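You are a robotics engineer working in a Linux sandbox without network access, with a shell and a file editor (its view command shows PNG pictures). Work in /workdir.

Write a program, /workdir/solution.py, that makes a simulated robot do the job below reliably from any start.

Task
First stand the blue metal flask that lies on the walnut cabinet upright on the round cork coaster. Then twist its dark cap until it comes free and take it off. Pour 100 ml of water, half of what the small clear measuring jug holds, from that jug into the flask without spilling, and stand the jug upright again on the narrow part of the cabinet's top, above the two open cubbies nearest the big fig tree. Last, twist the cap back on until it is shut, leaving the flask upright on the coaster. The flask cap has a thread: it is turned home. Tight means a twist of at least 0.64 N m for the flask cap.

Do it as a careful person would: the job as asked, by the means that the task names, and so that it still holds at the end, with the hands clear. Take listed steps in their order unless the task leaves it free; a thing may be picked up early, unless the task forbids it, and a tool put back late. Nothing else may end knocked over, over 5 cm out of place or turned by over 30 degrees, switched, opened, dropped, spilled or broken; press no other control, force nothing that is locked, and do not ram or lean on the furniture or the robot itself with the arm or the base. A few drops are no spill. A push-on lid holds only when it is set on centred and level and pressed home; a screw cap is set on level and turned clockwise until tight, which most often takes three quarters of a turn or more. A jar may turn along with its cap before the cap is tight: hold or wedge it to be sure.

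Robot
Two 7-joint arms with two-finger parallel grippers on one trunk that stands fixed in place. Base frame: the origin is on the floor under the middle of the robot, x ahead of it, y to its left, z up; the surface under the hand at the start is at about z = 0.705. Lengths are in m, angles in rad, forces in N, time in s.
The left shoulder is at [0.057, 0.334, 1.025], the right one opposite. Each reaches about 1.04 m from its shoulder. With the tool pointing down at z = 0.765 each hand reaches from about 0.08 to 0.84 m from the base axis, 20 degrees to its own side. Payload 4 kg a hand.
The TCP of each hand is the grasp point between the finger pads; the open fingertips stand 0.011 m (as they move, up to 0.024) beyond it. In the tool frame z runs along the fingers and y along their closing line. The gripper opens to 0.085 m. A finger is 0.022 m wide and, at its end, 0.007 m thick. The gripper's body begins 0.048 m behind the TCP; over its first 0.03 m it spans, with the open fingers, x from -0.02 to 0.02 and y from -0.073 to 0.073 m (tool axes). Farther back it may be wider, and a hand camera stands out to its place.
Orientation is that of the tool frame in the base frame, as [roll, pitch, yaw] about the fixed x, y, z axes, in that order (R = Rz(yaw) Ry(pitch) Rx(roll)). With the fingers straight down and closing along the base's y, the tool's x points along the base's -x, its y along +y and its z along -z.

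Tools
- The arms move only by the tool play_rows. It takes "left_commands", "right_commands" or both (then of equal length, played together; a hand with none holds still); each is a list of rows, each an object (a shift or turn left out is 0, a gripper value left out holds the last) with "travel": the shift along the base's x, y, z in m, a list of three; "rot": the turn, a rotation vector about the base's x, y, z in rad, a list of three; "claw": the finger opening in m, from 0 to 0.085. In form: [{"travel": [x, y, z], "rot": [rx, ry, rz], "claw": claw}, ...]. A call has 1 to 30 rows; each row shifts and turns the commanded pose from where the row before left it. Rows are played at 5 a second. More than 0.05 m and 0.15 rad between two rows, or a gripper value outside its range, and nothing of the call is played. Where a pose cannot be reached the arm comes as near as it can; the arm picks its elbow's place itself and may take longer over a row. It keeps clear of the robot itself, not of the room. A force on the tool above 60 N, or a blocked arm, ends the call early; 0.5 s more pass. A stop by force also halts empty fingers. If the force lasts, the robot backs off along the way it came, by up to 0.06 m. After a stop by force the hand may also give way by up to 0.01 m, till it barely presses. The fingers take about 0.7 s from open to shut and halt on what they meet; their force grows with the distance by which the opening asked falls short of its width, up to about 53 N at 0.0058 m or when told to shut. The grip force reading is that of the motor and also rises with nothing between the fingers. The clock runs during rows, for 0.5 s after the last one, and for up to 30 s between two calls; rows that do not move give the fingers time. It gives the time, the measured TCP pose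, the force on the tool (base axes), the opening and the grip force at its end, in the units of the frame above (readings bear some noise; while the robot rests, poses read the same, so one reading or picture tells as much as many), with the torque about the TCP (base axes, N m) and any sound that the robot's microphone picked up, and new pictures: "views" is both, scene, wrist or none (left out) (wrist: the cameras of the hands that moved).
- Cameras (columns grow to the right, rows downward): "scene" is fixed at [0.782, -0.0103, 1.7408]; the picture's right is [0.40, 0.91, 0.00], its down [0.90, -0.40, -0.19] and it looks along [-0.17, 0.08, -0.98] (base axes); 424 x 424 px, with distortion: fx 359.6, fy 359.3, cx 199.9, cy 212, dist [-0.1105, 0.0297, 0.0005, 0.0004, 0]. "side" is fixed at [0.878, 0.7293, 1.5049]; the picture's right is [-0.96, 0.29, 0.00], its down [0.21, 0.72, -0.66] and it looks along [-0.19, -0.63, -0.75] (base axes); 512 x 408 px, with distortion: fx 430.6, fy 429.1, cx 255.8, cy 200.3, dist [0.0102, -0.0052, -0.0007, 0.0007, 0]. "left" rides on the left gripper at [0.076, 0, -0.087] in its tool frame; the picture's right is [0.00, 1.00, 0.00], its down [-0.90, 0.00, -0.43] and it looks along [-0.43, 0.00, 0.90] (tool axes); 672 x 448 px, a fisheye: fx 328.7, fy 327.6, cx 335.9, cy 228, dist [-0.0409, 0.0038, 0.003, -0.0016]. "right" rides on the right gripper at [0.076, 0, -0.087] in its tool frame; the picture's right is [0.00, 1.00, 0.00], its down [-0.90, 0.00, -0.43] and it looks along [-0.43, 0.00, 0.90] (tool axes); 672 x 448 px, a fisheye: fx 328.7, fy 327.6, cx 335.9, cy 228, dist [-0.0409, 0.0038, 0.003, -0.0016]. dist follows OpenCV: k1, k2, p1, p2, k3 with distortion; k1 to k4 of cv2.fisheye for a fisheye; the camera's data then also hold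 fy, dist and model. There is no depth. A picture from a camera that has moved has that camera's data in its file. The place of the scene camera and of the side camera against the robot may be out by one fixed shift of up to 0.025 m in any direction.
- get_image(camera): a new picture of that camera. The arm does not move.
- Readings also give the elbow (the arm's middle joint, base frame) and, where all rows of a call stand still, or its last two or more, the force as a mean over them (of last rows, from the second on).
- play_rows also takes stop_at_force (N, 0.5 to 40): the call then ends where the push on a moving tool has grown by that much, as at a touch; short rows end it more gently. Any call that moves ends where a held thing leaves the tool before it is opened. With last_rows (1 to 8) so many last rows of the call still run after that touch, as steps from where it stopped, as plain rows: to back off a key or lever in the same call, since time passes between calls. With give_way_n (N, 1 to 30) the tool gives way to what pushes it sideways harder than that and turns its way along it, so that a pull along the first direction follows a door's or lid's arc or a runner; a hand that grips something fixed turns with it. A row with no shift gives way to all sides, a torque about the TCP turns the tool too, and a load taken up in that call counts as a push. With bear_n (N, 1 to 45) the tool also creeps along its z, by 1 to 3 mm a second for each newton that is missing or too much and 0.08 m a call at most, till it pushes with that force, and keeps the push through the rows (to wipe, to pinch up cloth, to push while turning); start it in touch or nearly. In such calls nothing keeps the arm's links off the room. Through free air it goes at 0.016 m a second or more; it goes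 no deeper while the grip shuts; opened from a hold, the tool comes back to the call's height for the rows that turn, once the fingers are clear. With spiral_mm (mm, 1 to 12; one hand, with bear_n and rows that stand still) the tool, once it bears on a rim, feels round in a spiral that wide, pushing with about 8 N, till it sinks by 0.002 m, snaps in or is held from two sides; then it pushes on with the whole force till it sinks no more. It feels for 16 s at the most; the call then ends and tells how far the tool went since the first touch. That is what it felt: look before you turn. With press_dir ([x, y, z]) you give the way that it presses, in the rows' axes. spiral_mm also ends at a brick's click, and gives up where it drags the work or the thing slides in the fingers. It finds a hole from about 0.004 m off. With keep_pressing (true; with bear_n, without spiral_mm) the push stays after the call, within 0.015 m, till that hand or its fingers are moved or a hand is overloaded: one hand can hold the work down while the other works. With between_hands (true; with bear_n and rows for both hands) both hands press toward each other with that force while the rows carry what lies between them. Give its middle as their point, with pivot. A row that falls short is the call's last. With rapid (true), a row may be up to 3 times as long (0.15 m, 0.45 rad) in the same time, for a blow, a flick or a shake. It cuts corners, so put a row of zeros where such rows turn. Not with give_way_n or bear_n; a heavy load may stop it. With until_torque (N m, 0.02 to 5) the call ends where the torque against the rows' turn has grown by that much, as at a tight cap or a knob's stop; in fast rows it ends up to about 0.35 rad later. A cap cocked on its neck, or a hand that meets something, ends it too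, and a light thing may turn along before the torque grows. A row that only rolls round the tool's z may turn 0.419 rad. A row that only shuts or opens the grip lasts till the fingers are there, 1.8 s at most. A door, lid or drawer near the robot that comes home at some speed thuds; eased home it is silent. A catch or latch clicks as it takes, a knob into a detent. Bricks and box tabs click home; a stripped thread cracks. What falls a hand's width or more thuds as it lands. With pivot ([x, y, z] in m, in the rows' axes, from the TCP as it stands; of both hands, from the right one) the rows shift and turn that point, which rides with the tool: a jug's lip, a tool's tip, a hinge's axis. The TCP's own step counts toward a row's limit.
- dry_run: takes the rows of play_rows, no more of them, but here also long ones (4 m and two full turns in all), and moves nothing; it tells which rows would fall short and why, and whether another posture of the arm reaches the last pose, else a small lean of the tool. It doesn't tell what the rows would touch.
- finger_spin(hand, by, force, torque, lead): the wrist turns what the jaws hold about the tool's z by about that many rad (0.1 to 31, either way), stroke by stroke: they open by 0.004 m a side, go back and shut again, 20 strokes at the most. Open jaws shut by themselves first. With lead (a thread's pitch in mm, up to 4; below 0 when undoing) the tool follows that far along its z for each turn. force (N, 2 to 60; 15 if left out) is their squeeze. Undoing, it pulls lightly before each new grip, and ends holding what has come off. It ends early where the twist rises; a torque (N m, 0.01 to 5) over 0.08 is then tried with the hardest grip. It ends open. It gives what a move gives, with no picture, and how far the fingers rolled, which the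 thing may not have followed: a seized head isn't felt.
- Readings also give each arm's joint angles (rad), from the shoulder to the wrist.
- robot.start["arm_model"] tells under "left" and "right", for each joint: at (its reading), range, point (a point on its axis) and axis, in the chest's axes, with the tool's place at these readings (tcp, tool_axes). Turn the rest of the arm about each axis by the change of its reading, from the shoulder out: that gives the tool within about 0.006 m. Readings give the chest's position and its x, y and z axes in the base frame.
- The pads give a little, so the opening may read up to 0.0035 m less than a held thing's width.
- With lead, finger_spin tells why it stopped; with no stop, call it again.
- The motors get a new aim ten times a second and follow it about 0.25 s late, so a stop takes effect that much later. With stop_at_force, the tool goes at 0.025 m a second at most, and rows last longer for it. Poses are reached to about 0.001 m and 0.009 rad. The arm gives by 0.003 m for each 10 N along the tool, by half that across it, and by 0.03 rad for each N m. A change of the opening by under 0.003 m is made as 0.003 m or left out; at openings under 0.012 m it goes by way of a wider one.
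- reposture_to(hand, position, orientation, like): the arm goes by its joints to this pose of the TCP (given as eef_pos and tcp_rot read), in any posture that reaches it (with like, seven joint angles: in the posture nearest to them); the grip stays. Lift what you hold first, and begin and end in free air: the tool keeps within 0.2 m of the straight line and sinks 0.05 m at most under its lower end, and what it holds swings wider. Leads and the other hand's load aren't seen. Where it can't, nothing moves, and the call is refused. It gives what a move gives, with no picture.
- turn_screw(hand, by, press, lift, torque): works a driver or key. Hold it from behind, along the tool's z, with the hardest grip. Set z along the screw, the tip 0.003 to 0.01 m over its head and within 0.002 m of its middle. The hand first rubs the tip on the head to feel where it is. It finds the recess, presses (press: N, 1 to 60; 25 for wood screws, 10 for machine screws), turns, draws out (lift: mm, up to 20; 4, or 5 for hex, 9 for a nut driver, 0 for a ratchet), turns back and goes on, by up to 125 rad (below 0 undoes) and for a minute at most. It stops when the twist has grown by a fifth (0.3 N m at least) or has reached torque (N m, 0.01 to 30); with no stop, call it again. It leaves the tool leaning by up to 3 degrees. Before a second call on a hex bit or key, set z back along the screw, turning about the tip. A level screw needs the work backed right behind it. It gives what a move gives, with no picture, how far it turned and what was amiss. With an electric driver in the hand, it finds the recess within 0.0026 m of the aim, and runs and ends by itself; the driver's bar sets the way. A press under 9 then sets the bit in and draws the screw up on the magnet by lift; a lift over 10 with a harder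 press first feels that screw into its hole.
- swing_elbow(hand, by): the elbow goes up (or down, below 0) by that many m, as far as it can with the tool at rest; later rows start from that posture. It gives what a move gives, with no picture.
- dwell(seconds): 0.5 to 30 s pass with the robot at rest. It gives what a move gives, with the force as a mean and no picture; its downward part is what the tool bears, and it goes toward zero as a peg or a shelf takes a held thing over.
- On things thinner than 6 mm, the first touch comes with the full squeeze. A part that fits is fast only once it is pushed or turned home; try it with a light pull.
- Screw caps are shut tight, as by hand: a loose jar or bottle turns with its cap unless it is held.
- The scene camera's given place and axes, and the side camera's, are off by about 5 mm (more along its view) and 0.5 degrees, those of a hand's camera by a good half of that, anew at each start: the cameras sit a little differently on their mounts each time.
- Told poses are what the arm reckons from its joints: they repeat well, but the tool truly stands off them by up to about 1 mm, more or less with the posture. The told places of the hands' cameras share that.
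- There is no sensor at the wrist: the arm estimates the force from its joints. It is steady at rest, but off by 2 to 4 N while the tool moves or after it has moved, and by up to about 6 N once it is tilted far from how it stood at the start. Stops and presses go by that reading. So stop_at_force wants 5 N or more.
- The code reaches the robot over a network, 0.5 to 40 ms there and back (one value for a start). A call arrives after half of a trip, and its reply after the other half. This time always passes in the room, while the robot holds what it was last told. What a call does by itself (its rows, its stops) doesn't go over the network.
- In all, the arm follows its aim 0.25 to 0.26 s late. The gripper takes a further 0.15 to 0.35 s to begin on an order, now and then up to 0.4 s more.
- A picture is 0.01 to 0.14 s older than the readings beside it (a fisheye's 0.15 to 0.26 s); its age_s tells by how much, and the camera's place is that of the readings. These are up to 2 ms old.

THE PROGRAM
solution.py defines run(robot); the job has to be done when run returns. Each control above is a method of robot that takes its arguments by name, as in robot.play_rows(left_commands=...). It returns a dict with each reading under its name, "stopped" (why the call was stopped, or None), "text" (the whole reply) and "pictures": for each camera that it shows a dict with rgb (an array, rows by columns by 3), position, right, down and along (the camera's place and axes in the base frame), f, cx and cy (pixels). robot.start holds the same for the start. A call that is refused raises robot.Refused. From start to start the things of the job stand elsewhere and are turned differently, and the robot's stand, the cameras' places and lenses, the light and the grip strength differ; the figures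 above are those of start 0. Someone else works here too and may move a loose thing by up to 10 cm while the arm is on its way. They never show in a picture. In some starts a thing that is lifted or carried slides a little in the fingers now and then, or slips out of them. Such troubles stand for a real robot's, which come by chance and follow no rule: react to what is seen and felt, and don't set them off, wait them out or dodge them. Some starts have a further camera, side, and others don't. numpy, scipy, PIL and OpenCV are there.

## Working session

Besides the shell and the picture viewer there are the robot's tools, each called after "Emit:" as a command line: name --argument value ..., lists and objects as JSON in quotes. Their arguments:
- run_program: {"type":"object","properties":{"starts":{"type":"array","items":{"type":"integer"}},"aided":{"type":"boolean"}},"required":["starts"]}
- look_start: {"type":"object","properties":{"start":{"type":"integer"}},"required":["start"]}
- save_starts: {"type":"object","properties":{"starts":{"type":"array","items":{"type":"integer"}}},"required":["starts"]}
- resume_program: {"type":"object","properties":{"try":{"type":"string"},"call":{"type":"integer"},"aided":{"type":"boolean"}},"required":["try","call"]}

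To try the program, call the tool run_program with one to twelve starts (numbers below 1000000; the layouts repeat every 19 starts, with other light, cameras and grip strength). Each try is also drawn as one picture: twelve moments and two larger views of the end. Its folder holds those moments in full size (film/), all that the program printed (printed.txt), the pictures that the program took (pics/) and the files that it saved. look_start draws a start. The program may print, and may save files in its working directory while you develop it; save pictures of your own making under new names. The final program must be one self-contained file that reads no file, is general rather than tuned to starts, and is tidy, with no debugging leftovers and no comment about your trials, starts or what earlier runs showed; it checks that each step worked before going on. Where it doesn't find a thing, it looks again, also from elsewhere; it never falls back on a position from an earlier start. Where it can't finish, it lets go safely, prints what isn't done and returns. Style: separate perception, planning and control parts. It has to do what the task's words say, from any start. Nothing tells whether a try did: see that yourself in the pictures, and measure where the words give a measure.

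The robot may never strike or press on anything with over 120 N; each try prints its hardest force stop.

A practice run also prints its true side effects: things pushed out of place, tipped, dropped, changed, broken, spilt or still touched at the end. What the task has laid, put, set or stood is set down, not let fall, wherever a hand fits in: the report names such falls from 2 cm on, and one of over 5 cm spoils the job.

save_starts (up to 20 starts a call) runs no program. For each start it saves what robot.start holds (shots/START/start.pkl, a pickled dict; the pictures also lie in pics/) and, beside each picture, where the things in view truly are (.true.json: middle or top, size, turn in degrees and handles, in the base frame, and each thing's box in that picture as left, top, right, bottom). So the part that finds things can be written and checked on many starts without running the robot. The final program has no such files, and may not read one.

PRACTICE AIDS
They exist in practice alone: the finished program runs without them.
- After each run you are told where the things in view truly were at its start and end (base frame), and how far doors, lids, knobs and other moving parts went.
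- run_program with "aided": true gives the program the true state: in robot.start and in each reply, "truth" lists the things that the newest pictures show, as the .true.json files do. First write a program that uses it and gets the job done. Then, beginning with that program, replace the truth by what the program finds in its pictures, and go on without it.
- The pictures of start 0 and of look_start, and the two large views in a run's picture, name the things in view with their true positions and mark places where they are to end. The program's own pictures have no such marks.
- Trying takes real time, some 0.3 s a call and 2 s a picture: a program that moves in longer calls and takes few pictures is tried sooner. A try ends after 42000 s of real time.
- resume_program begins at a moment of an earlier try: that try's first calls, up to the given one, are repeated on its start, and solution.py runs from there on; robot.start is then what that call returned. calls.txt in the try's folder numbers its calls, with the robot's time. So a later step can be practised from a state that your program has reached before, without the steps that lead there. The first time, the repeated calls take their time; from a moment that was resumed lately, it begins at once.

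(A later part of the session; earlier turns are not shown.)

```bash
cd /workdir && cat src/30_plan* src/35_moves*
```

```text
# ----------------------------------------------------------------------------------------------
# Planning: kinematics, clearance and the choice of postures
# ----------------------------------------------------------------------------------------------

class Chain:
    """Kinematics of one arm, on stacks of postures."""

    SWIVELS = rad([0, -25, 25, -50, 50, -75, 75])
    EASY_NM, LIFTS_NM, BEARS_NM = 32.0, 34.3, 36.5

    def __init__(self, start, hand):
        model = start["arm_model"][hand]
        axes, origin = np.array(start["chest axes"], float).T, np.array(start["chest position"], float)
        self.at = np.array(model["at"])
        self.low, self.high = np.array(model["range"]).T
        self.points = np.array(model["point"]) @ axes.T + origin
        self.axes = unit(np.array(model["axis"]) @ axes.T)
        tool_axes = Rotation.from_matrix(axes @ np.array(model["tool_axes"]).T).as_matrix()
        self.tool = pose(axes @ np.array(model["tcp"]) + origin, tool_axes)
        self.cross = np.array([np.cross(np.eye(3), a) for a in self.axes])
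        tool, points, straight = (x[0] for x in self.forward(np.zeros((1, 7))))
        self.straight_tool, self.signs = tool[:3, :3], np.sign(straight[::2, 2])
        self.shoulder = np.array([*points[0, :2], points[1, 2]])
        self.inward = -np.sign(self.shoulder[1])
        self.upper, self.fore, self.wrist = np.diff([*points[1::2, 2], tool[2, 3]])

    def forward(self, q):
        """Tool poses, and a point on and the direction of each joint's axis."""
        angles, n = q - self.at, len(q)
        R, t = np.tile(np.eye(3), (n, 1, 1)), np.zeros((n, 3))
        points, axes = np.empty((n, 7, 3)), np.empty((n, 7, 3))
        for i, K in enumerate(self.cross):
            points[:, i], axes[:, i] = R @ self.points[i] + t, R @ self.axes[i]
            a = angles[:, i, None, None]
            R = R @ (np.eye(3) + np.sin(a) * K + (1 - np.cos(a)) * (K @ K))
            t = points[:, i] - R @ self.points[i]
        T = np.tile(np.eye(4), (n, 1, 1))
        T[:, :3, :3], T[:, :3, 3] = R, t
        return T @ self.tool, points, axes

    def solve(self, q, goals, rounds=3):
        """Least joint motion toward the goals, as the robot makes it; also the miss and the joints' places."""
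        for k in range(rounds + 1):
            T, points, axes = self.forward(q)
            E = goals[..., :3, :3] @ np.swapaxes(T[:, :3, :3], 1, 2)
            spin = 0.5 * np.stack([E[:, 2, 1] - E[:, 1, 2], E[:, 0, 2] - E[:, 2, 0], E[:, 1, 0] - E[:, 0, 1]], 1)
            error = np.concatenate([goals[..., :3, 3] - T[:, :3, 3], 0.3 * spin], 1)
            if k == rounds:
                return q, np.linalg.norm(error, axis=1) + (np.trace(E, axis1=1, axis2=2) < 1), points
            Jt = np.concatenate([np.cross(axes, T[:, None, :3, 3] - points), 0.3 * axes], 2)
            step = (Jt @ np.linalg.solve(np.swapaxes(Jt, 1, 2) @ Jt + 2e-5 * np.eye(6), error[..., None]))[..., 0]
            step *= np.minimum(1, 0.4 / np.maximum(np.abs(step).max(1, keepdims=True), 1e-9))
            q = np.clip(q + step, self.low, self.high)

    def stretch(self, T):
        """Distance from the shoulder to the wrist."""
        return np.linalg.norm(T[..., :3, 3] - self.wrist * T[..., :3, 2] - self.shoulder, axis=-1)

    def postures(self, T):
        """Postures that reach a pose: several places of the elbow, with either set of the wrist."""
        line = T[:3, 3] - self.wrist * T[:3, 2] - self.shoulder
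        length = np.clip(np.linalg.norm(line), 0.15, self.upper + self.fore - 1e-3)
        line = unit(line)
        side = unit(np.cross(UP, line))
        along = (self.upper ** 2 - self.fore ** 2 + length ** 2) / (2 * length)
        found = []
        for swivel in self.SWIVELS:
            out = np.cos(swivel) * np.cross(line, side) + np.sin(swivel) * side
            elbow = along * line + np.sqrt(self.upper ** 2 - along ** 2) * out
            a1, q2 = bearing(elbow), np.arccos(elbow[2] / self.upper)
            R = turn(z=a1) @ turn(y=q2)
            fore = R.T @ unit(length * line - elbow)
            a3, q4 = bearing(fore), np.arccos(np.clip(fore[2], -1, 1))
            M = (R @ turn(z=a3) @ turn(y=q4)).T @ T[:3, :3] @ self.straight_tool.T
            for flip in (1, -1):
                a5, a7 = bearing(flip * M[:2, 2]), np.arctan2(flip * M[2, 1], -flip * M[2, 0])
                q1, q3, q5, q7 = self.signs * [a1, a3, a5, a7]
                found.append([q1, q2, q3, q4, q5, flip * np.arccos(np.clip(M[2, 2], -1, 1)), q7])
        q, miss, _ = self.solve(np.clip(found, self.low, self.high), T, 5)
        return q[miss < 1e-3]

    def crossing(self, joints):
        """How far the elbow stands out toward the other arm."""
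        side = unit(np.cross(UP, joints[:, 5] - self.shoulder))
        return self.inward * ((joints[:, 3] - self.shoulder) * side).sum(1) - 0.05

    def strain(self, q, joints, tools, load):
        """Torque (N m) of the arm's and the load's weight about the joint that lifts the upper arm."""
        elbow, wrist, hand = (p - joints[:, 1] for p in (joints[:, 3], joints[:, 5], tools[..., :3, 3]))
        weighted = 19.42 * elbow + 30.29 * wrist + 3.45 * tools[..., :3, 2] + (load.weight if load else 0) * hand
        return (weighted * ring(1, 0, self.signs[0] * q[:, 0])).sum(1)

    def slack(self, q):
        """Angle left to the nearest joint stop."""
        return np.minimum(q - self.low, self.high - q).min(-1)


def balls(centres, radius):
    centres = np.atleast_2d(np.asarray(centres, float))
    return np.column_stack([centres, np.broadcast_to(radius, len(centres))])


def moved_balls(T, shape):
    return balls(apply(T, shape[:, :3]), shape[:, 3])


def hand_shape(opening):
    """Balls that cover the hand, in the tool frame."""
    y, out = opening / 2, 0.013 * (1 - (opening / FULL_OPEN) ** 2)
    paired = [(0, y + 0.004, out + 0.003, 0.012), (0, y + 0.010, out - 0.025, 0.016),
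              (0, 0.7 * y + 0.027, -0.050, 0.019), (0, 0.3 * y + 0.035, -0.085, 0.019), (0.050, 0.024, -0.153, 0.029)]
    single = [(0, 0, -0.075, 0.026), (0, 0, -0.125, 0.040), (0, 0, -0.165, 0.040), (0, 0, -0.21, 0.040),
              (0, 0, -0.26, 0.042), (0.079, 0, -0.100, 0.023), (-0.042, 0, -0.105, 0.025)]
    return np.array(single + [(x, s * y, z, r) for x, y, z, r in paired for s in (1, -1)])


def arm_balls(joints):
    """Centres and radii of balls along the upper arm and the forearm."""
    shoulder, elbow, wrist = (joints[..., i, None, :] for i in (1, 3, 5))
    f, g = np.linspace(0.2, 1, 6)[:, None], np.linspace(0.2, 1, 5)[:, None]
    centres = np.concatenate([shoulder + f * (elbow - shoulder), elbow + g * (wrist - elbow)], -2)
    return centres, np.array([0.055] * 5 + [0.068] + [0.05] * 4 + [0.06])


def arm_bodies(chain, postures, opening, load=None):
    """Balls that cover a whole arm with its hand and load, in one posture or in several."""
    tools, joints, _ = chain.forward(np.atleast_2d(postures))
    riding = hand_shape(opening) if load is None else np.concatenate([hand_shape(opening), load.balls])
    return np.concatenate([*(balls(*arm_balls(j)) for j in joints), *(moved_balls(T, riding) for T in tools)])


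SHAPES = {
    "flask": balls([(0, 0, z) for z in np.linspace(0.02, FLASK_H - 0.02, 7)], 0.039),
    "cap": balls(np.concatenate([ring(0.02, z, around(6)) for z in (0.012, CAP_H - 0.012)]), 0.016),
    "jug": balls(np.concatenate([ring(jug_radius(z) - 0.010, z, around(12)) for z in np.linspace(0.011, 0.137, 6)]
                                + [[(HANDLE_X, 0, z) for z in (0.04, 0.065, 0.09, 0.115)]]
                                + [[(-0.078, 0, 0.127), (0.060, 0, 0.136)]]), 0.012),
}
WEIGHTS = {"flask": 4.0, "cap": 0.4, "jug": 4.0}


def posts_of(world):
    """What stands or lies on the top, as upright posts: x, y, radius and the height of the upper end."""
    posts = list(world.cabinet.clutter)
    if world.flask is not None and lies(world.flask):
        posts += [(*apply(world.flask, (0, 0, z))[:2], 0.036, TOP_Z + 2 * FLASK_R) for z in np.linspace(0.02, 0.2, 7)]
    elif world.flask is not None:
        x, y, z = world.flask[:3, 3]
        posts += [(x, y, FLASK_R, z + (FLASK_H if world.capped else SHOULDER_H)), (x, y, NECK_R, z + MOUTH_H)]
    if world.cap is not None:
        posts += [(*world.cap[:2, 3], FLASK_R, TOP_Z + CAP_H)]
    if world.jug is not None:
        parts = [(0.0, JUG_RIM_R, JUG_H), (0.045, 0.027, JUG_H), (-0.07, 0.013, 0.137), (-0.089, 0.014, 0.137)]
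        posts += [(*apply(world.jug, (x, 0, 0))[:2], r, TOP_Z + h) for x, r, h in parts]
    return np.array(posts)


class Room:
    """What a moving arm has to stay clear of: the wall, the top, the things on it and the other arm."""

    def __init__(self, world, bodies=None):
        self.cabinet, self.posts, self.bodies = world.cabinet, posts_of(world), bodies
        self.wall = world.cabinet.HALF_DEPTH

    def clearance(self, centres, radii, above_top=True):
        """Least gap of each set of balls (..., n, 3)."""
        free = self.wall - (centres - self.cabinet.origin) @ self.cabinet.back
        if above_top:
            free = np.minimum(free, centres[..., 2] - TOP_Z + 0.008)
        x, y, radius, top = self.posts.T
        out, over = np.hypot(centres[..., :1] - x, centres[..., 1:2] - y) - radius, centres[..., 2:] - top
        free = np.minimum(free, np.where((out > 0) & (over > 0), np.hypot(out, over), np.maximum(out, over)).min(-1))
        if self.bodies is not None:
            c = self.bodies[:, :3]
            squares = (centres ** 2).sum(-1)[..., None] - 2 * centres @ c.T + (c ** 2).sum(-1)
            free = np.minimum(free, (np.sqrt(np.maximum(squares, 0)) - self.bodies[:, 3]).min(-1))
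        return (free - radii).min(-1)

    def arm_clearance(self, joints):
        return self.clearance(*arm_balls(joints)) - 0.015


class Leg:
    """A stretch of tool poses, with the grip on what is carried along and the room they move in.

    The hand and the load may have rooms of their own, which leave out what they are meant to come close to.
    An escape may begin closer to things than a route otherwise may, as long as it comes no closer.
    """

    def __init__(self, keys, room, opening, load=None, hand_room=None, load_room=None, aloft=True, escape=False):
        self.keys, self.opening, self.load, self.aloft, self.escape = list(keys), opening, load, aloft, escape
        self.room, self.hand_room, self.load_room = room, hand_room or room, load_room or room

    def reversed(self):
        back = copy.copy(self)
        back.keys = self.keys[::-1]
        return back

    def tool_clearance(self, poses):
        parts = [(hand_shape(self.opening), self.hand_room, True)]
        parts += [(self.load.balls, self.load_room, self.aloft)] if self.load else []
        gaps = [room.clearance(apply(poses, shape[:, :3]), shape[:, 3], aloft) for shape, room, aloft in parts]
        return min(g.min() + self.escape * np.clip(0.013 - g[0], 0, 0.015) for g in gaps)


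class Route:
    """Legs that one arm goes through without a change of posture, and how well it can."""

    MIN_GAP, GOOD_GAP, MIN_SLACK, GOOD_SLACK = 0.010, 0.04, 0.08, 0.3

    def __init__(self, legs, cost=0.0, least_bend=0.0, **details):
        self.legs, self.cost, self.least_bend = legs, cost, least_bend
        self.__dict__.update(details)
        self.postures = self.score = self.away = None

    @property
    def start(self):
        return self.legs[0].keys[0]

    def after(self, leg, **details):
        self.legs = [leg, *self.legs]
        self.__dict__.update(details)
        return self

    def reversed(self):
        back = copy.copy(self)
        back.legs, back.postures = [leg.reversed() for leg in self.legs[::-1]], self.postures[::-1]
        return back

    def rate(self, chain, starts=None, near=None):
        """Picks the best first posture, out of the given ones or of all; False if none gets through."""
        spare = chain.upper + chain.fore - max(chain.stretch(np.array(leg.keys)).max() for leg in self.legs)
        if spare < 0.003:
            return False
        tool_gap, paths = self.GOOD_GAP, []
        for leg in self.legs:
            paths.append(densify(leg.keys, 0.035, 0.16))
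            tool_gap = min(tool_gap, leg.tool_clearance(paths[-1]))
            if tool_gap < self.MIN_GAP:
                return False
        q = chain.postures(self.start) if starts is None else np.atleast_2d(starts)
        if not len(q):
            return False
        trace, gaps, fits = [q], [self.legs[0].room.arm_clearance(chain.forward(q)[1])], np.ones(len(q), bool)
        begun, crossing, worst = starts is not None, np.zeros(len(q)), np.zeros(len(q))
        for leg, path in zip(self.legs, paths):
            for T in path:
                q, miss, joints = chain.solve(q, T)
                strain, lifting = chain.strain(q, joints, T, leg.load), trace[-1][:, 1] - q[:, 1] > 0.005
                fits &= (miss < 1.5e-3) & (np.abs(q - trace[-1]).max(1) < 0.6)
                fits &= strain < np.where(lifting, chain.LIFTS_NM, chain.BEARS_NM) + 0.4 * begun
                if not fits.any():
                    return False
                crossing, worst = np.maximum(crossing, chain.crossing(joints)), np.maximum(worst, strain)
                trace.append(q)
                gaps.append(leg.room.arm_clearance(joints))
        trace, gaps = np.array(trace), np.array(gaps)
        slacks, jumps, bend = chain.slack(trace), np.abs(np.diff(trace, axis=0)).max(2), np.abs(trace[..., 5]).min(0)
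        fits &= gaps.min(0) > np.minimum(self.MIN_GAP, gaps[0] - 0.003 if begun else 1)
        fits &= slacks.min(0) > np.minimum(self.MIN_SLACK, slacks[0] - 0.01 if begun else 1)
        fits &= bend >= self.least_bend
        if not fits.any():
            return False
        score = ((tool_gap + np.minimum(gaps.min(0), self.GOOD_GAP)) / self.GOOD_GAP + min(spare / 0.03, 1)
                 + np.minimum(slacks.min(0) / self.GOOD_SLACK, 1) - np.maximum(0.4 - bend, 0) - 3 * crossing
                 - 0.05 * (jumps + 5 * np.maximum(jumps - 0.3, 0)).sum(0) - 0.3 * np.maximum(worst - chain.EASY_NM, 0))
        away = np.zeros(len(q)) if near is None else 0.08 * np.abs(trace[0] - near).sum(1)
        k = np.argmax(np.where(fits, score - away, -np.inf))
        self.postures, self.score, self.away = trace[:, k], score[k] - self.cost, away[k]
        return True


def best_routes(chain, routes, starts=None, near=None, enough=6):
    """The first few routes that can be gone, best first; the routes come in order of preference."""
    good = list(itertools.islice((r for r in routes if r.rate(chain, starts, near)), enough))
    return sorted(good, key=lambda route: route.away - route.score)


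def ranked(routes, count=6):
    """The first few of these rated routes, best first."""
    return sorted(itertools.islice(routes, count), key=lambda route: -route.score)


def best(routes, count=6):
    return next(iter(ranked(routes, count)), None)
< truncated lines 286-320 >
...ch, height, opening, width, cost):
    on_handle = pose((HANDLE_X, 0, height), turn(y=-HANDLE_SLANT) @ facing(rad(yaw), rad(pitch)))
    return Grip("jug", backed(on_handle, 0.006), opening, width, cost)


def rim_grip(angle, side, pitch):
    on_wall = pose((jug_radius(0.128), 0, 0.134), turn(y=rad(5)) @ facing(side * np.pi / 2, rad(pitch)))
    return Grip("jug", pose(R=turn(z=rad(angle))) @ on_wall, 0.04, 0.007, 0.3 + (60 - pitch) / 50, from_above=True)


STAND_GRIPS = round_grips("flask", 0.14, (20, 30, 10, 40, 0))
HOLD_GRIPS = round_grips("flask", 0.06, (12, 22, 32))
CAP_GRIPS = round_grips("cap", CAP_H - 0.016, (35, 45, 30, 60))
POUR_GRIPS = [handle_grip(yaw, pitch, 0.085, 0.032, 0.010, 0.1 * rank)
              for rank, pitch in enumerate((20, 10, 30)) for yaw in (-90, 90)]
JUG_GRIPS = ([handle_grip(0, pitch, 0.10, 0.05, 0.021, 0.0) for pitch in (30, 15, 50)] + POUR_GRIPS
             + [rim_grip(sign * angle, side, pitch) for pitch in (60, 50, 75) for angle in range(50, 151, 20)
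                for sign in (1, -1) for side in (1, -1)])

POUR_READY, POUR_STEEPEST = rad(55), rad(82)


def cap_seat(flask):
    return flask @ pose((FLASK_H - CAP_H) * UP)


def pouring_pose(flask, azimuth, tilt):
    """The jug at this tilt: its lip closes in on the mouth, and stays over it once water can run."""
    tilts = (0, rad(40), POUR_READY)
    short, above = np.interp(tilt, tilts, (0.075, 0.035, 0.008)), np.interp(tilt, tilts, (0.045, 0.035, 0.020))
    R = turn(z=azimuth) @ turn(y=tilt)
    return pose(flask[:3, 3] + (MOUTH_H + above) * UP - short * level(azimuth) - R @ JUG_LIP, R)


class Planner:
    """Routes for one arm in a given world, past the given bodies of the other arm."""

    def __init__(self, chain, world, bodies=None):
        self.chain, self.world, self.bodies = chain, world, bodies

    def room(self, **changes):
        return Room(self.world.but(**changes), self.bodies)

    def heading(self, point):
        return bearing(point - self.chain.shoulder)

    def feasible(self, *legs):
        return Route(legs).rate(self.chain)

    def reach(self, grip, place):
        T = place @ grip.tool
        return Leg([grip.before(T), T], self.room(**{grip.thing: place}), grip.opening,
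                   hand_room=self.room(**{grip.thing: None}))

    def leave(self, grip, place):
        return self.reach(grip, place).reversed()

    def carry(self, grip, places, aloft=False):
        """A thing that stands right at the wall may be lifted along it."""
        room, load_room, cabinet = self.room(**{grip.thing: None}), self.room(**{grip.thing: None}), self.world.cabinet
        from_top = places[0][2, 3] < TOP_Z + 0.04 and len(places) > 1
        if from_top:
            shape = moved_balls(places[0], SHAPES[grip.thing])
            load_room.wall = max(room.wall, ((shape[:, :3] - cabinet.origin) @ cabinet.back + shape[:, 3]).max() + 0.013)
        return Leg([P @ grip.tool for P in places], room, grip.width, grip, None, load_room, aloft, from_top)

    def upright_ways(self, A, B):
        """Places of a thing on its way from A to B: straight, by a detour toward the arm, or over everything."""
        low = max(A[2, 3], B[2, 3], TOP_Z + 0.05)
        off_wall = -0.01 * self.world.cabinet.back * (A[2, 3] < TOP_Z + 0.02)
        a, b = shifted(at_height(A, low), off_wall), at_height(B, low)
        middle = between(a, b, [0.5])[0]
        yield 0.0, [A, a, b, B]
        for detour in (0.10, 0.20):
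            yield detour, [A, a, shifted(middle, -detour * level(self.heading(middle[:3, 3]))), b, B]
        yield 0.4, [A, a, at_height(a, TOP_Z + 0.28), at_height(B, TOP_Z + 0.28), B]

    def turned_places(self, grip, foot, step, limit):
        """Upright places at this foot, by how far they turn the hand from the arm's own heading."""
        for offset in spread(step, limit):
            yield abs(offset), standing(foot, self.heading(foot) + offset - bearing(grip.tool[:3, 2]))

    def looks(self, target, distance, dips, outward, opening):
        """Poses of an empty hand whose camera looks at the target from this distance, about this steeply."""
        for offset, (rank, dip), roll in itertools.product(spread(20, 40), enumerate(rad(dips)), (0, np.pi)):
            R = facing(self.heading(target) + self.chain.inward * outward + offset, dip - np.cos(roll) * CAMERA_DIP, roll)
            T = pose(target - R @ (CAMERA_AT + distance * CAMERA_ALONG), R)
            yield Route([Leg([T], self.room(), opening)], (0.3 + 2 * outward) * abs(offset) + 0.2 * rank)

    def stand_ups(self, grip, start):
        """Legs that take the held flask from wherever it is onto the coaster, and the hand away from it."""
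        T = start @ grip.tool
        for (turned, goal), height, long_way in itertools.product(
                self.turned_places(grip, self.world.seat, 15, 45), (0.25, 0.33), (False, True)):
            swing = sweep(at_height(T, TOP_Z + height), at_height(goal @ grip.tool, TOP_Z + height), long_way)
            places = [key @ inverse(grip.tool) for key in swing]
            yield Route([self.carry(grip, [start, places[0]]), self.carry(grip, places, aloft=True),
                         self.carry(grip, [places[-1], goal]), self.leave(grip, goal)],
                        grip.cost + 0.3 * turned, grip=grip, goal=goal)

    def flask_moves(self):
        """Take the flask, lying or standing, and stand it on the coaster."""
        flask = self.world.flask
        for grip in STAND_GRIPS:
            for place in [flask] if lies(flask) else [P for _, P in self.turned_places(grip, flask[:3, 3], 20, 40)]:
                take = self.reach(grip, place)
                if self.feasible(take):
                    moves = self.stand_ups(grip, place) if lies(flask) else self.puts(grip, place, [self.world.seat])
                    yield from best_routes(self.chain, (route.after(take) for route in moves), enough=3)

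    def holds(self, station=None):
        """Take the standing flask low on its body; with a station, also carry it there."""
        for grip in HOLD_GRIPS:
            for turned, place in self.turned_places(grip, self.world.flask[:3, 3], 15, 60):
                take = self.reach(grip, place)
                if station is None:
                    yield Route([take], grip.cost + 0.2 * turned, grip=grip, place=place, goal=place)
                elif self.feasible(take):
                    yield from (r.after(take, place=place) for r in self.puts(grip, place, [station], False))

    def twists(self, grips):
        """Strokes about the flask's axis from one turn of the hand to another, and the cap's way off its seat."""
        flask, bare = self.world.flask, self.room(flask=None)
        opened = self.room(capped=False)
        heading = self.heading(flask[:3, 3])
        for width, grip, middle in itertools.product(rad([90, 70, 50, 35, 25]), grips, spread(10, 60)):
            yaws = heading + middle + width * np.linspace(-0.5, 0.5, 5)
            keys = [cap_seat(standing(flask[:3, 3], yaw)) @ grip.tool for yaw in yaws]
            lifted = [shifted(key, 0.05 * UP) for key in keys[::-1]]
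            away = shifted(lifted[-1], -0.10 * level(yaws[0]))
            yield Route([Leg([grip.before(keys[0])] + keys, self.room(), FULL_OPEN, hand_room=bare),
                         Leg([keys[-1], lifted[0]], opened, grip.width, grip, bare, bare),
                         Leg([*lifted, away], opened, grip.width, grip)],
                        grip.cost + (np.pi / 2 - width) + 0.2 * abs(middle), 0.25, grip=grip, yaws=(yaws[0], yaws[-1]))

    def cap_takes(self, grips):
        """Take the cap from where it stands on the top."""
        for grip in grips:
            for turned, place in self.turned_places(grip, self.world.cap[:3, 3], 20, 60):
                yield Route([self.reach(grip, place), self.carry(grip, [place, shifted(place, 0.1 * UP)])],
                            grip.cost + 0.2 * turned, grip=grip)

    def cap_puts(self, grip):
        """Stand the held cap on the top, handy for this arm and out of the way."""
        handy = self.chain.shoulder + 0.66 * level(self.heading(self.world.seat) - self.chain.inward * rad(25))
        spots = [spot for spot in self.free_spots("cap", 0.06) if span(spot, self.world.seat) > 0.2]
        for spot in sorted(spots, key=lambda spot: span(spot, handy)):
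            for turned, goal in self.turned_places(grip, spot, 30, 30):
                yield Route([self.carry(grip, [shifted(goal, 0.1 * UP), goal]), self.leave(grip, goal)],
                            0.2 * turned, grip=grip, goal=goal)

    def tilt(self, grip, azimuth):
        places = [pouring_pose(self.world.flask, azimuth, tilt) for tilt in (0, rad(40), POUR_READY, POUR_STEEPEST)]
        return Leg([P @ grip.tool for P in places], self.room(jug=None), grip.width, grip,
                   load_room=self.room(jug=None, flask=None))

    def tilts(self, grip, start):
        """Bring the held jug to the flask and tip it."""
        for turned, place in self.turned_places(grip, self.world.flask[:3, 3], 12, 72):
            azimuth = bearing(place[:3, 0])
            tilt = self.tilt(grip, azimuth)
            if self.feasible(tilt):
                for detour, way in self.upright_ways(start, pouring_pose(self.world.flask, azimuth, 0)):
                    yield Route([self.carry(grip, way), tilt], grip.cost + detour + 0.1 * turned,
                                grip=grip, azimuth=azimuth)

    def pours(self):
        """Take the jug where it stands and pour from it."""
        for grip in POUR_GRIPS:
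            take = self.reach(grip, self.world.jug)
            if self.feasible(take):
                yield from best_routes(self.chain, (r.after(take) for r in self.tilts(grip, self.world.jug)), enough=4)

    def puts(self, grip, start, goals, leave=True):
        """Stand the held thing on one of these goals: whole poses, or spots where any turn will do."""
        for rank, spot in enumerate(goals):
            for turned, goal in [(0.0, spot)] if spot.ndim == 2 else self.turned_places(grip, spot, 15, 60):
                end = self.leave(grip, goal)
                if self.feasible(self.carry(grip, [goal]), end):
                    for detour, way in self.upright_ways(start, goal):
                        yield Route([self.carry(grip, way)] + [end] * leave,
                                    grip.cost + detour + 0.2 * turned + 0.03 * rank, grip=grip, goal=goal)

    def free_spots(self, thing, margin, narrow_only=False):
        """Spots on the top where this thing would stand well clear of all else."""
        spots = self.world.cabinet.spots(margin, narrow_only)
        radius = JUG_RIM_R if thing == "jug" else FLASK_R
        gaps = self.room(**{thing: None}).clearance((spots + 0.03 * UP)[:, None], radius, False)
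        return spots[(gaps > 0.04) & (span(spots, self.world.seat) > COASTER_R + radius + 0.05)]

    def jug_spots(self):
        """Free spots on the narrow top, those near its middle first."""
        middle = self.world.cabinet.point(-0.02, 0.08)
        return sorted(self.free_spots("jug", 0.085, True), key=lambda spot: span(spot, middle))

    def jug_moves(self):
        """Take the jug and stand it on the narrow top."""
        for grip in JUG_GRIPS:
            take = self.reach(grip, self.world.jug)
            if self.feasible(take):
                moves = self.puts(grip, self.world.jug, self.jug_spots())
                yield from best_routes(self.chain, (route.after(take) for route in moves), enough=2)

    def stagings(self, pourer):
        """Move the jug to a place and a turn from which the pourer can take it by the handle and pour."""
        jug = self.world.jug
        takes = best_routes(self.chain, (Route([self.reach(g, jug)], g.cost, grip=g) for g in JUG_GRIPS), enough=12)
        handy = pourer.chain.shoulder + 0.68 * level(pourer.heading(self.world.seat) - pourer.chain.inward * rad(22))
        spots = sorted(self.free_spots("jug", 0.085), key=lambda spot: span(spot, handy))
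        for foot, side in itertools.product(spots[:40:4], POUR_GRIPS[:2]):
            for turned, goal in pourer.turned_places(side, foot, 25, 75):
                moves = (Route([take.legs[0], self.carry(take.grip, way), self.leave(take.grip, goal)],
                               take.cost + detour + 0.2 * turned, grip=take.grip, goal=goal)
                         for take in takes[:6] if self.feasible(self.leave(take.grip, goal))
                         for detour, way in self.upright_ways(jug, goal))
                for move in best_routes(self.chain, moves, enough=3)[:1]:
                    pour = next(Planner(pourer.chain, pourer.world.but(jug=goal), pourer.bodies).pours(), None)
                    if pour:
                        move.score += pour.score
                        yield move

    def outlets(self, q, T, opening, load):
        """Straight ways from a pose into freer air: where each ends, and the posture there."""
        yield T, q
        for back, up in ((0.03, 0.12), (0.12, 0.08), (0.10, 0.22)):
            end = shifted(T, up * UP - back * level(self.heading(T[:3, 3])))
            way = Route([Leg([T, end], self.room(), opening, load, escape=True)])
            if way.rate(self.chain, q):
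                yield end, way.postures[-1]

    def transit(self, q, T, route, opening, load):
        """A way from the posture q and pose T to the route's start: poses, then postures (or none), then poses."""
        room = self.room()
        pairs = list(itertools.product(self.outlets(q, T, opening, load),
                                       self.outlets(route.postures[0], route.start, opening, load)))
        pairs.sort(key=lambda pair: gap(T, pair[0][0])[0] + gap(route.start, pair[1][0])[0])
        for long_way, ((A, _), (B, _)) in itertools.product((False, True), pairs):
            keys = [T, *sweep(A, B, long_way), route.start]
            whole = Route([Leg(keys, room, opening, load, escape=True), *route.legs], route.cost)
            if whole.rate(self.chain, q) and whole.score > route.score - 0.7:
                return keys, None, None
        for lift, ((A, a), (B, b)) in itertools.product((0.0, 0.3), pairs):
            raised = lift * np.eye(7)[1]
            stops = [a, a - raised, b - raised, b] if lift else [a, b]
            postures = np.concatenate([np.linspace(*ends, 25) for ends in zip(stops, stops[1:])])
            tools, joints, _ = self.chain.forward(postures)
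            leg, arm_gaps = Leg([], room, opening, load), room.arm_clearance(joints)
            needed = np.clip(min(leg.tool_clearance(tools[[0, -1]]), *arm_gaps[[0, -1]]) - 0.008, 0.02, 0.045)
            borne = self.chain.strain(postures, joints, tools, load).max() < self.chain.LIFTS_NM
            if borne and min(leg.tool_clearance(tools), arm_gaps.min()) > needed:
                return [T, A], stops, [B, route.start]
        return None
```

```bash
cd /workdir && sed -n 1,40p src/35_moves.py; cat src/40_control.py src/45_crew.py
```

```text
# ----------------------------------------------------------------------------------------------
# Planning: grips, and the routes for each part of the job
# ----------------------------------------------------------------------------------------------

class Grip:
    """How a hand takes a thing: the tool's pose in the thing's frame, the opening before, and the width held."""

    def __init__(self, thing, tool, opening, width, cost=0.0, from_above=False):
        self.thing, self.tool, self.opening, self.width = thing, tool, opening, width
        self.cost, self.from_above, self.weight, self.unslid = cost, from_above, WEIGHTS[thing], self

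    @property
    def balls(self):
        return moved_balls(inverse(self.tool), SHAPES[self.thing])

    def before(self, T):
        return shifted(T, 0.07 * UP) if self.from_above else backed(T, 0.10)

    def slid_to(self, tool):
        slid = copy.copy(self)
        slid.tool = tool
        return slid


def spread(step, limit):
    """Angles about zero, the smallest first."""
    return rad(sorted(range(-limit, limit + 1, step), key=abs))


def round_grips(thing, height, pitches):
    return [Grip(thing, pose(height * UP, facing(0, rad(pitch))), FULL_OPEN, 2 * FLASK_R, 0.1 * rank)
            for rank, pitch in enumerate(pitches)]


def handle_grip(yaw, pitch, height, opening, width, cost):
    on_handle = pose((HANDLE_X, 0, height), turn(y=-HANDLE_SLANT) @ facing(rad(yaw), rad(pitch)))
    return Grip("jug", backed(on_handle, 0.006), opening, width, cost)


def rim_grip(angle, side, pitch):
# ----------------------------------------------------------------------------------------------
# Control: moving the arms and checking that they got there
# ----------------------------------------------------------------------------------------------

class Trouble(Exception):
    """A step did not work."""


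class Refusal(Trouble):
    """The robot would not make a move; nothing has moved."""


# Paces: the largest shift (m) and turn (rad) of one row.
FREE, LOADED, LEVEL, NEAR = (0.045, 0.14), (0.03, 0.12), (0.02, 0.08), (0.012, 0.06)
CREEP, POURING = (0.003, 0.03), (0.005, 0.011)


def paced(keys, pace):
    """Poses for rows through the keys, easing in and out of each bend."""
    poses, run = [], [keys[0]]
    for A, B, C in zip(keys, keys[1:], [*keys[2:], None]):
        run.append(B)
        if C is None or np.linalg.norm(B[:3, 3] - A[:3, 3] - (C[:3, 3] - B[:3, 3])) > 0.005:
            ends = np.cumsum([0] + [max(np.divide(gap(*pair), pace)) + 1e-9 for pair in zip(run, run[1:])])
            if ends[-1] > 0.02:
                weights = np.minimum(1, 0.4 * (1 + np.arange(int(np.ceil(ends[-1] + 1.6)))))
                weights = np.minimum(weights, weights[::-1])
                for s in np.cumsum(weights) / weights.sum() * ends[-1]:
                    i = min(np.searchsorted(ends, s), len(ends) - 1) - 1
                    poses.extend(between(run[i], run[i + 1], [(s - ends[i]) / (ends[i + 1] - ends[i])]))
            run = [B]
    return poses


class Arm:
    """One arm: its readings, the pose it was last told, and what it holds.

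    engaged is the grip by which the fingers stand about a thing; grip is set only while they hold it.
    """

    def __init__(self, robot, hand, arms):
        self.robot, self.hand, self.arms = robot, hand, arms
        self.chain, self.calls = Chain(robot.start, hand), 0
        self.read(robot.start)
        self.aim, self.grip, self.engaged, self.taken_from = self.pose, None, None, None

    def read(self, reply):
        def reading(name):
            return np.array(reply[f"{self.hand}_{name}"], float)
        self.pose = pose(reading("eef_pos"), Rotation.from_euler("xyz", reading("tcp_rot")).as_matrix())
        self.q, self.opening = reading("joint angles"), float(reading("opening"))

    def call(self, control, **arguments):
        """Tells why the robot stopped, if it did."""
        try:
            reply = getattr(self.robot, control)(**arguments)
        except self.robot.Refused as refusal:
            raise Refusal(f"the {self.hand} arm refused {control}: {refusal}") from refusal
        self.calls += 1
        for arm in self.arms.values():
            arm.read(reply)
        return reply["stopped"]

    @property
    def held(self):
        """Pose of the held thing."""
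        return self.pose @ inverse(self.grip.tool)

    def holds(self, grip):
        return 0.6 * grip.width - 0.002 < self.opening < grip.width + 0.007

    def play(self, poses, **options):
        """One row to each pose; tells why the robot stopped, if it did."""
        for k in range(0, len(poses), 30):
            part = [self.aim, *poses[k:k + 30]]
            rows = [{"travel": (B[:3, 3] - A[:3, 3]).tolist(), "rot": rotation_between(A, B).tolist()}
                    for A, B in zip(part, part[1:])]
            stopped = self.call("play_rows", **{self.hand + "_commands": rows}, **options)
            self.aim = self.pose if stopped else part[-1]
            if self.grip and not self.holds(self.grip):
                thing, self.grip = self.grip.thing, None
                raise Trouble(f"the {thing} slipped out of the {self.hand} hand")
            if stopped:
                return stopped
        return None

    def go(self, keys, pace, **options):
        return self.play(paced([self.aim, *keys], pace), **options)

    def move(self, keys, pace):
        """Goes through the keys and makes sure of the last."""
        stopped = self.go(keys, pace)
        if stopped:
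            raise Trouble(f"the {self.hand} hand was {stopped}")
        if differs(self.pose, keys[-1], 0.015, 0.08):
            self.go([self.pose], NEAR)
            raise Trouble(f"the {self.hand} hand did not get where it should")
        if differs(self.pose, keys[-1], 0.0018, 0.02):
            self.aim = self.pose
            self.go(keys[-1:], NEAR)

    def lower(self, T, force):
        """Creeps down to T unless something bears the hand up first; a stop counts once it is felt twice."""
        stop = np.inf
        while self.go([T], CREEP, stop_at_force=force) and stop - self.pose[2, 3] > 0.003:
            stop = self.pose[2, 3]
            if stop - T[2, 3] < 0.006:
                break

    def feel_for_hole(self):
        """Presses down lightly and circles until the held thing sinks."""
        self.play([self.aim] * 3, bear_n=10, spiral_mm=6, press_dir=(-UP).tolist())
        self.aim = self.pose

    def reposture(self, stops, goal):
        """Goes by the joints through these postures, in pieces short enough to keep to the checked path."""
        ahead = [q for a, b in zip(stops, stops[1:]) for q in np.linspace(a, b, 2 + int(np.abs(b - a).max() / 1.6))[1:]]
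        while ahead:
            T = self.chain.forward(ahead[0][None])[0][0] if len(ahead) > 1 else goal
            try:
                stopped = self.call("reposture_to", hand=self.hand, position=T[:3, 3].tolist(), like=ahead[0].tolist(),
                                    orientation=Rotation.from_matrix(T[:3, :3]).as_euler("xyz").tolist())
            except Refusal:
                if np.abs(ahead[0] - self.q).max() < 0.4:
                    raise
                ahead.insert(0, (ahead[0] + self.q) / 2)
                continue
            self.aim = self.pose if stopped else T
            if stopped:
                raise Trouble(f"the {self.hand} arm was {stopped}")
            ahead.pop(0)

    def claw(self, opening):
        if abs(opening - self.opening) > 0.002:
            self.call("play_rows", **{self.hand + "_commands": [{"claw": opening}]})

    def enter(self, grip, T):
        """Brings the open fingers about a thing."""
        self.engaged = grip
        self.move([grip.before(T), T], NEAR)

    def close(self):
        """Shuts the fingers; True if they hold something of the right width."""
        self.claw(0.0)
        self.grip = self.engaged if self.holds(self.engaged) else None
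        return self.grip is not None

    def release(self):
        self.grip = None
        self.claw(self.engaged.opening)

    def let_go(self):
        """Opens the fingers and draws them back."""
        self.release()
        grip, self.engaged = self.engaged, None
        self.move([grip.before(self.aim)], NEAR)

    def wait(self, seconds):
        self.call("dwell", seconds=seconds)

    def swing(self, foot, yaws, rise, step, **options):
        """Turns the hand about the axis of a flask with its foot here, from one yaw to another, rising on the way."""
        count = max(2, int(np.ceil(abs(yaws[1] - yaws[0]) / step)))
        tool = (self.grip or self.engaged).tool
        return self.play([cap_seat(standing(foot + f * rise * UP, yaws[0] + f * (yaws[1] - yaws[0]))) @ tool
                          for f in np.arange(1, count + 1) / count], **options)
# ----------------------------------------------------------------------------------------------
# Control: both arms with their eyes
# ----------------------------------------------------------------------------------------------

class Crew:
    """Moving about, looking for things, taking them and setting them down."""

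    def __init__(self, robot):
        self.arms = {}
        self.arms.update({hand: Arm(robot, hand, self.arms) for hand in HANDS})
        self.eyes, self.world = Eyes(robot, self.arms), None

    def partner(self, arm):
        return self.arms[other(arm.hand)]

    def nearest(self, point):
        return sorted(self.arms.values(), key=lambda arm: span(arm.chain.shoulder, point))

    def planner(self, arm, past_partner=False):
        """Plans leave out the other arm, which makes way, unless it is at work or they are to go past it."""
        partner = self.partner(arm)
        if not past_partner and not partner.engaged:
            return Planner(arm.chain, self.world)
        bodies = arm_bodies(partner.chain, partner.q, partner.opening, partner.grip if self.hangs(partner) else None)
        return Planner(arm.chain, self.world, bodies)

    def hangs(self, arm):
        """Whether the hand holds something that nothing else bears."""
        thing = arm.grip and arm.grip.thing
        return bool(thing) and getattr(self.world, thing) is None and not (thing == "cap" and self.world.capped)

    # Moving about

    def make_way(self, arm, route):
        """Sends the other arm aside if this arm's route comes near it; False if it finds no way."""
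        partner = self.partner(arm)
        swept = arm_bodies(arm.chain, route.postures[::3], FULL_OPEN, route.legs[-1].load)
        own = arm_bodies(partner.chain, partner.q, partner.opening)
        gaps = np.linalg.norm(own[:, None, :3] - swept[:, :3], axis=2) - own[:, 3:] - swept[:, 3]
        return bool(partner.engaged) or gaps.min() > 0.06 or self.stand_by(partner, swept)

    def travel(self, arm, routes, make_way=True):
        """Goes to the start of the first of these routes to which there is a way; None if there is none."""
        for route in routes:
            if make_way and not self.make_way(arm, route):
                continue
            way = self.planner(arm, True).transit(arm.q, arm.aim, route, arm.opening, arm.grip)
            if way:
                (out, postures, back), pace = way, LOADED if arm.grip else FREE
                arm.move(out, pace)
                with contextlib.suppress(Refusal):
                    if postures:
                        arm.reposture(postures, back[0])
                        arm.move(back, pace)
                    return route
        return None

    def travel_to(self, arm, routes, what):
        route = self.travel(arm, routes)
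        if route is None:
            raise Trouble(f"the {arm.hand} hand finds no way to {what}")
        return route

    def onward(self, arm, routes, what, enough=6, suits=lambda route: True):
        """The best of these routes from the posture that the arm is in, if possible one that suits."""
        routes = best_routes(arm.chain, routes, arm.q, enough=enough)
        for route in itertools.chain(filter(suits, routes), routes):
            if self.make_way(arm, route):
                return route
        raise Trouble(f"the {arm.hand} hand finds no way to {what}")

    def look_at(self, arm, target, distances, dips, outward=0.0, keep_off=None):
        planner = self.planner(arm, True)
        if keep_off is not None:
            planner.bodies = np.concatenate([planner.bodies, keep_off + [0, 0, 0, 0.05]])
        looks = itertools.chain(*(planner.looks(target, d, dips, outward, arm.opening) for d in distances))
        return self.travel(arm, best_routes(arm.chain, looks, near=arm.q, enough=10), False) is not None

    def stand_by(self, arm, keep_off=None):
        """Takes a hand out of the way, to where its camera sees the coaster and what stands on it."""
        distances = max(0.5, span(self.world.seat, arm.chain.shoulder) - 0.5) + np.array([0, 0.12, 0.25, 0.4])
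        return any(self.look_at(arm, self.world.seat, distances, (48, 38, 58, 28), rad(outward), keep_off)
                   for outward in (45, 70, 20))

    # Looking

    def sees(self, camera, thing, anywhere=False):
        """Looks for a thing with one camera. From afar, only a clear change of its place is taken over."""
        found, known = self.eyes.locate(thing, self.world, camera, anywhere), getattr(self.world, thing)
        if found is None:
            return False
        doubt = 0.025 if camera == "scene" else 0.012 * (self.eyes.distance(camera, found) > 0.48)
        if known is None or not doubt or differs(found, known, doubt, 14 * doubt):
            setattr(self.world, thing, found)
        return True

    def glance(self):
        """Checks from above that what was left on the top is still in its place."""
        for thing in ("flask", "jug", "cap", "coaster"):
            covered = thing == "coaster" and self.world.flask is not None and span(self.world.flask[:3, 3], self.world.seat) < 0.03
            if getattr(self.world, thing) is not None and not covered:
                self.sees("scene", thing)

    def find(self, thing, *arms):
        """Looks for a thing from where these hands and the scene camera are, and then from elsewhere."""
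        if not any(self.sees(camera, thing) for camera in (*(arm.hand for arm in arms), "scene")):
            self.search(thing)

    def search(self, thing):
        """Goes round with a free hand's camera: to where the thing was last seen, then over the whole top."""
        known, cabinet = getattr(self.world, thing), self.world.cabinet
        targets = [cabinet.point(*spot) for spot in ((0, -0.2), (0, 0.12), (-0.3, -0.45))]
        for target in targets if known is None else [known[:3, 3], *targets]:
            for arm in self.nearest(target):
                if not arm.engaged and self.look_at(arm, target + 0.05 * UP, (0.42, 0.55, 0.7), (60, 45, 35)):
                    if self.sees(arm.hand, thing, True) or self.sees("scene", thing, True):
                        return
        raise Trouble(f"the {thing} is not to be seen")

    def track(self, arm):
        """Measures how the held thing sits in the fingers."""
        seen = self.eyes.track(arm.grip.thing, self.world, arm, HANDS if arm.grip.thing == "jug" else [arm.hand])
        if seen is not None:
            arm.grip = arm.grip.slid_to(inverse(seen) @ arm.pose)

    # Taking and setting down

    def take(self, arm, thing, plan, inspect=lambda arm: None):
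        """Goes to a thing, looks whether it is still there, and grips it; plan() offers the routes."""
        for attempt in range(5):
            route, planned = self.travel_to(arm, plan(), f"the {thing}"), getattr(self.world, thing)
            arm.claw(route.grip.opening)
            if not self.sees(arm.hand, thing) and attempt < 2:
                self.search(thing)
                continue
            place = getattr(self.world, thing)
            if differs(planned, place, 0.015, rad(10)):
                self.glance()
                continue
            inspect(arm)
            arm.enter(route.grip, place @ inverse(planned) @ route.legs[0].keys[-1])
            if arm.close():
                setattr(self.world, thing, None)
                arm.taken_from = arm.held
                return route
            arm.let_go()
        raise Trouble(f"the {thing} could not be gripped")

    def set_down(self, arm, goal):
        """Lowers the held thing, which hangs over its goal, until it is borne there; the hand keeps hold."""
        thing = arm.grip.thing
        self.track(arm)
        for _ in range(3):
            arm.move([shifted(goal @ arm.grip.tool, 0.025 * UP)], NEAR)
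            arm.lower(shifted(goal @ arm.grip.tool, -0.002 * UP), 10)
            self.track(arm)
            if abs(lean(arm.held) - lean(goal)) < rad(4) and arm.held[2, 3] < goal[2, 3] + 0.03:
                setattr(self.world, thing, settled(thing, arm.held, self.world))
                return
        raise Trouble(f"the {thing} does not come to stand")

    def carry(self, arm, goals, what, leave=True, **choice):
        """Takes the held thing to one of these goals and stands it there."""
        route = self.onward(arm, self.planner(arm).puts(arm.grip, arm.held, goals, leave), what, **choice)
        arm.move(route.legs[0].keys[1:-1], LEVEL)
        self.set_down(arm, route.goal)
        if leave:
            arm.let_go()

    def unload(self, arm):
        """Frees a hand; what hangs in it is stood where it came from, or else on a free spot."""
        if self.hangs(arm):
            thing = arm.grip.thing
            with contextlib.suppress(Trouble):
                arm.move([shifted(arm.aim, 0.04 * UP)], NEAR)
        if self.hangs(arm):
            self.track(arm)
            spots = sorted(self.planner(arm).free_spots(thing, 0.07), key=lambda spot: span(spot, arm.pose[:3, 3]))
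            sources = [] if arm.taken_from is None else [arm.taken_from]
            self.carry(arm, sources + spots[:30], f"a place for the {thing}")
        elif arm.engaged:
            arm.let_go()
```

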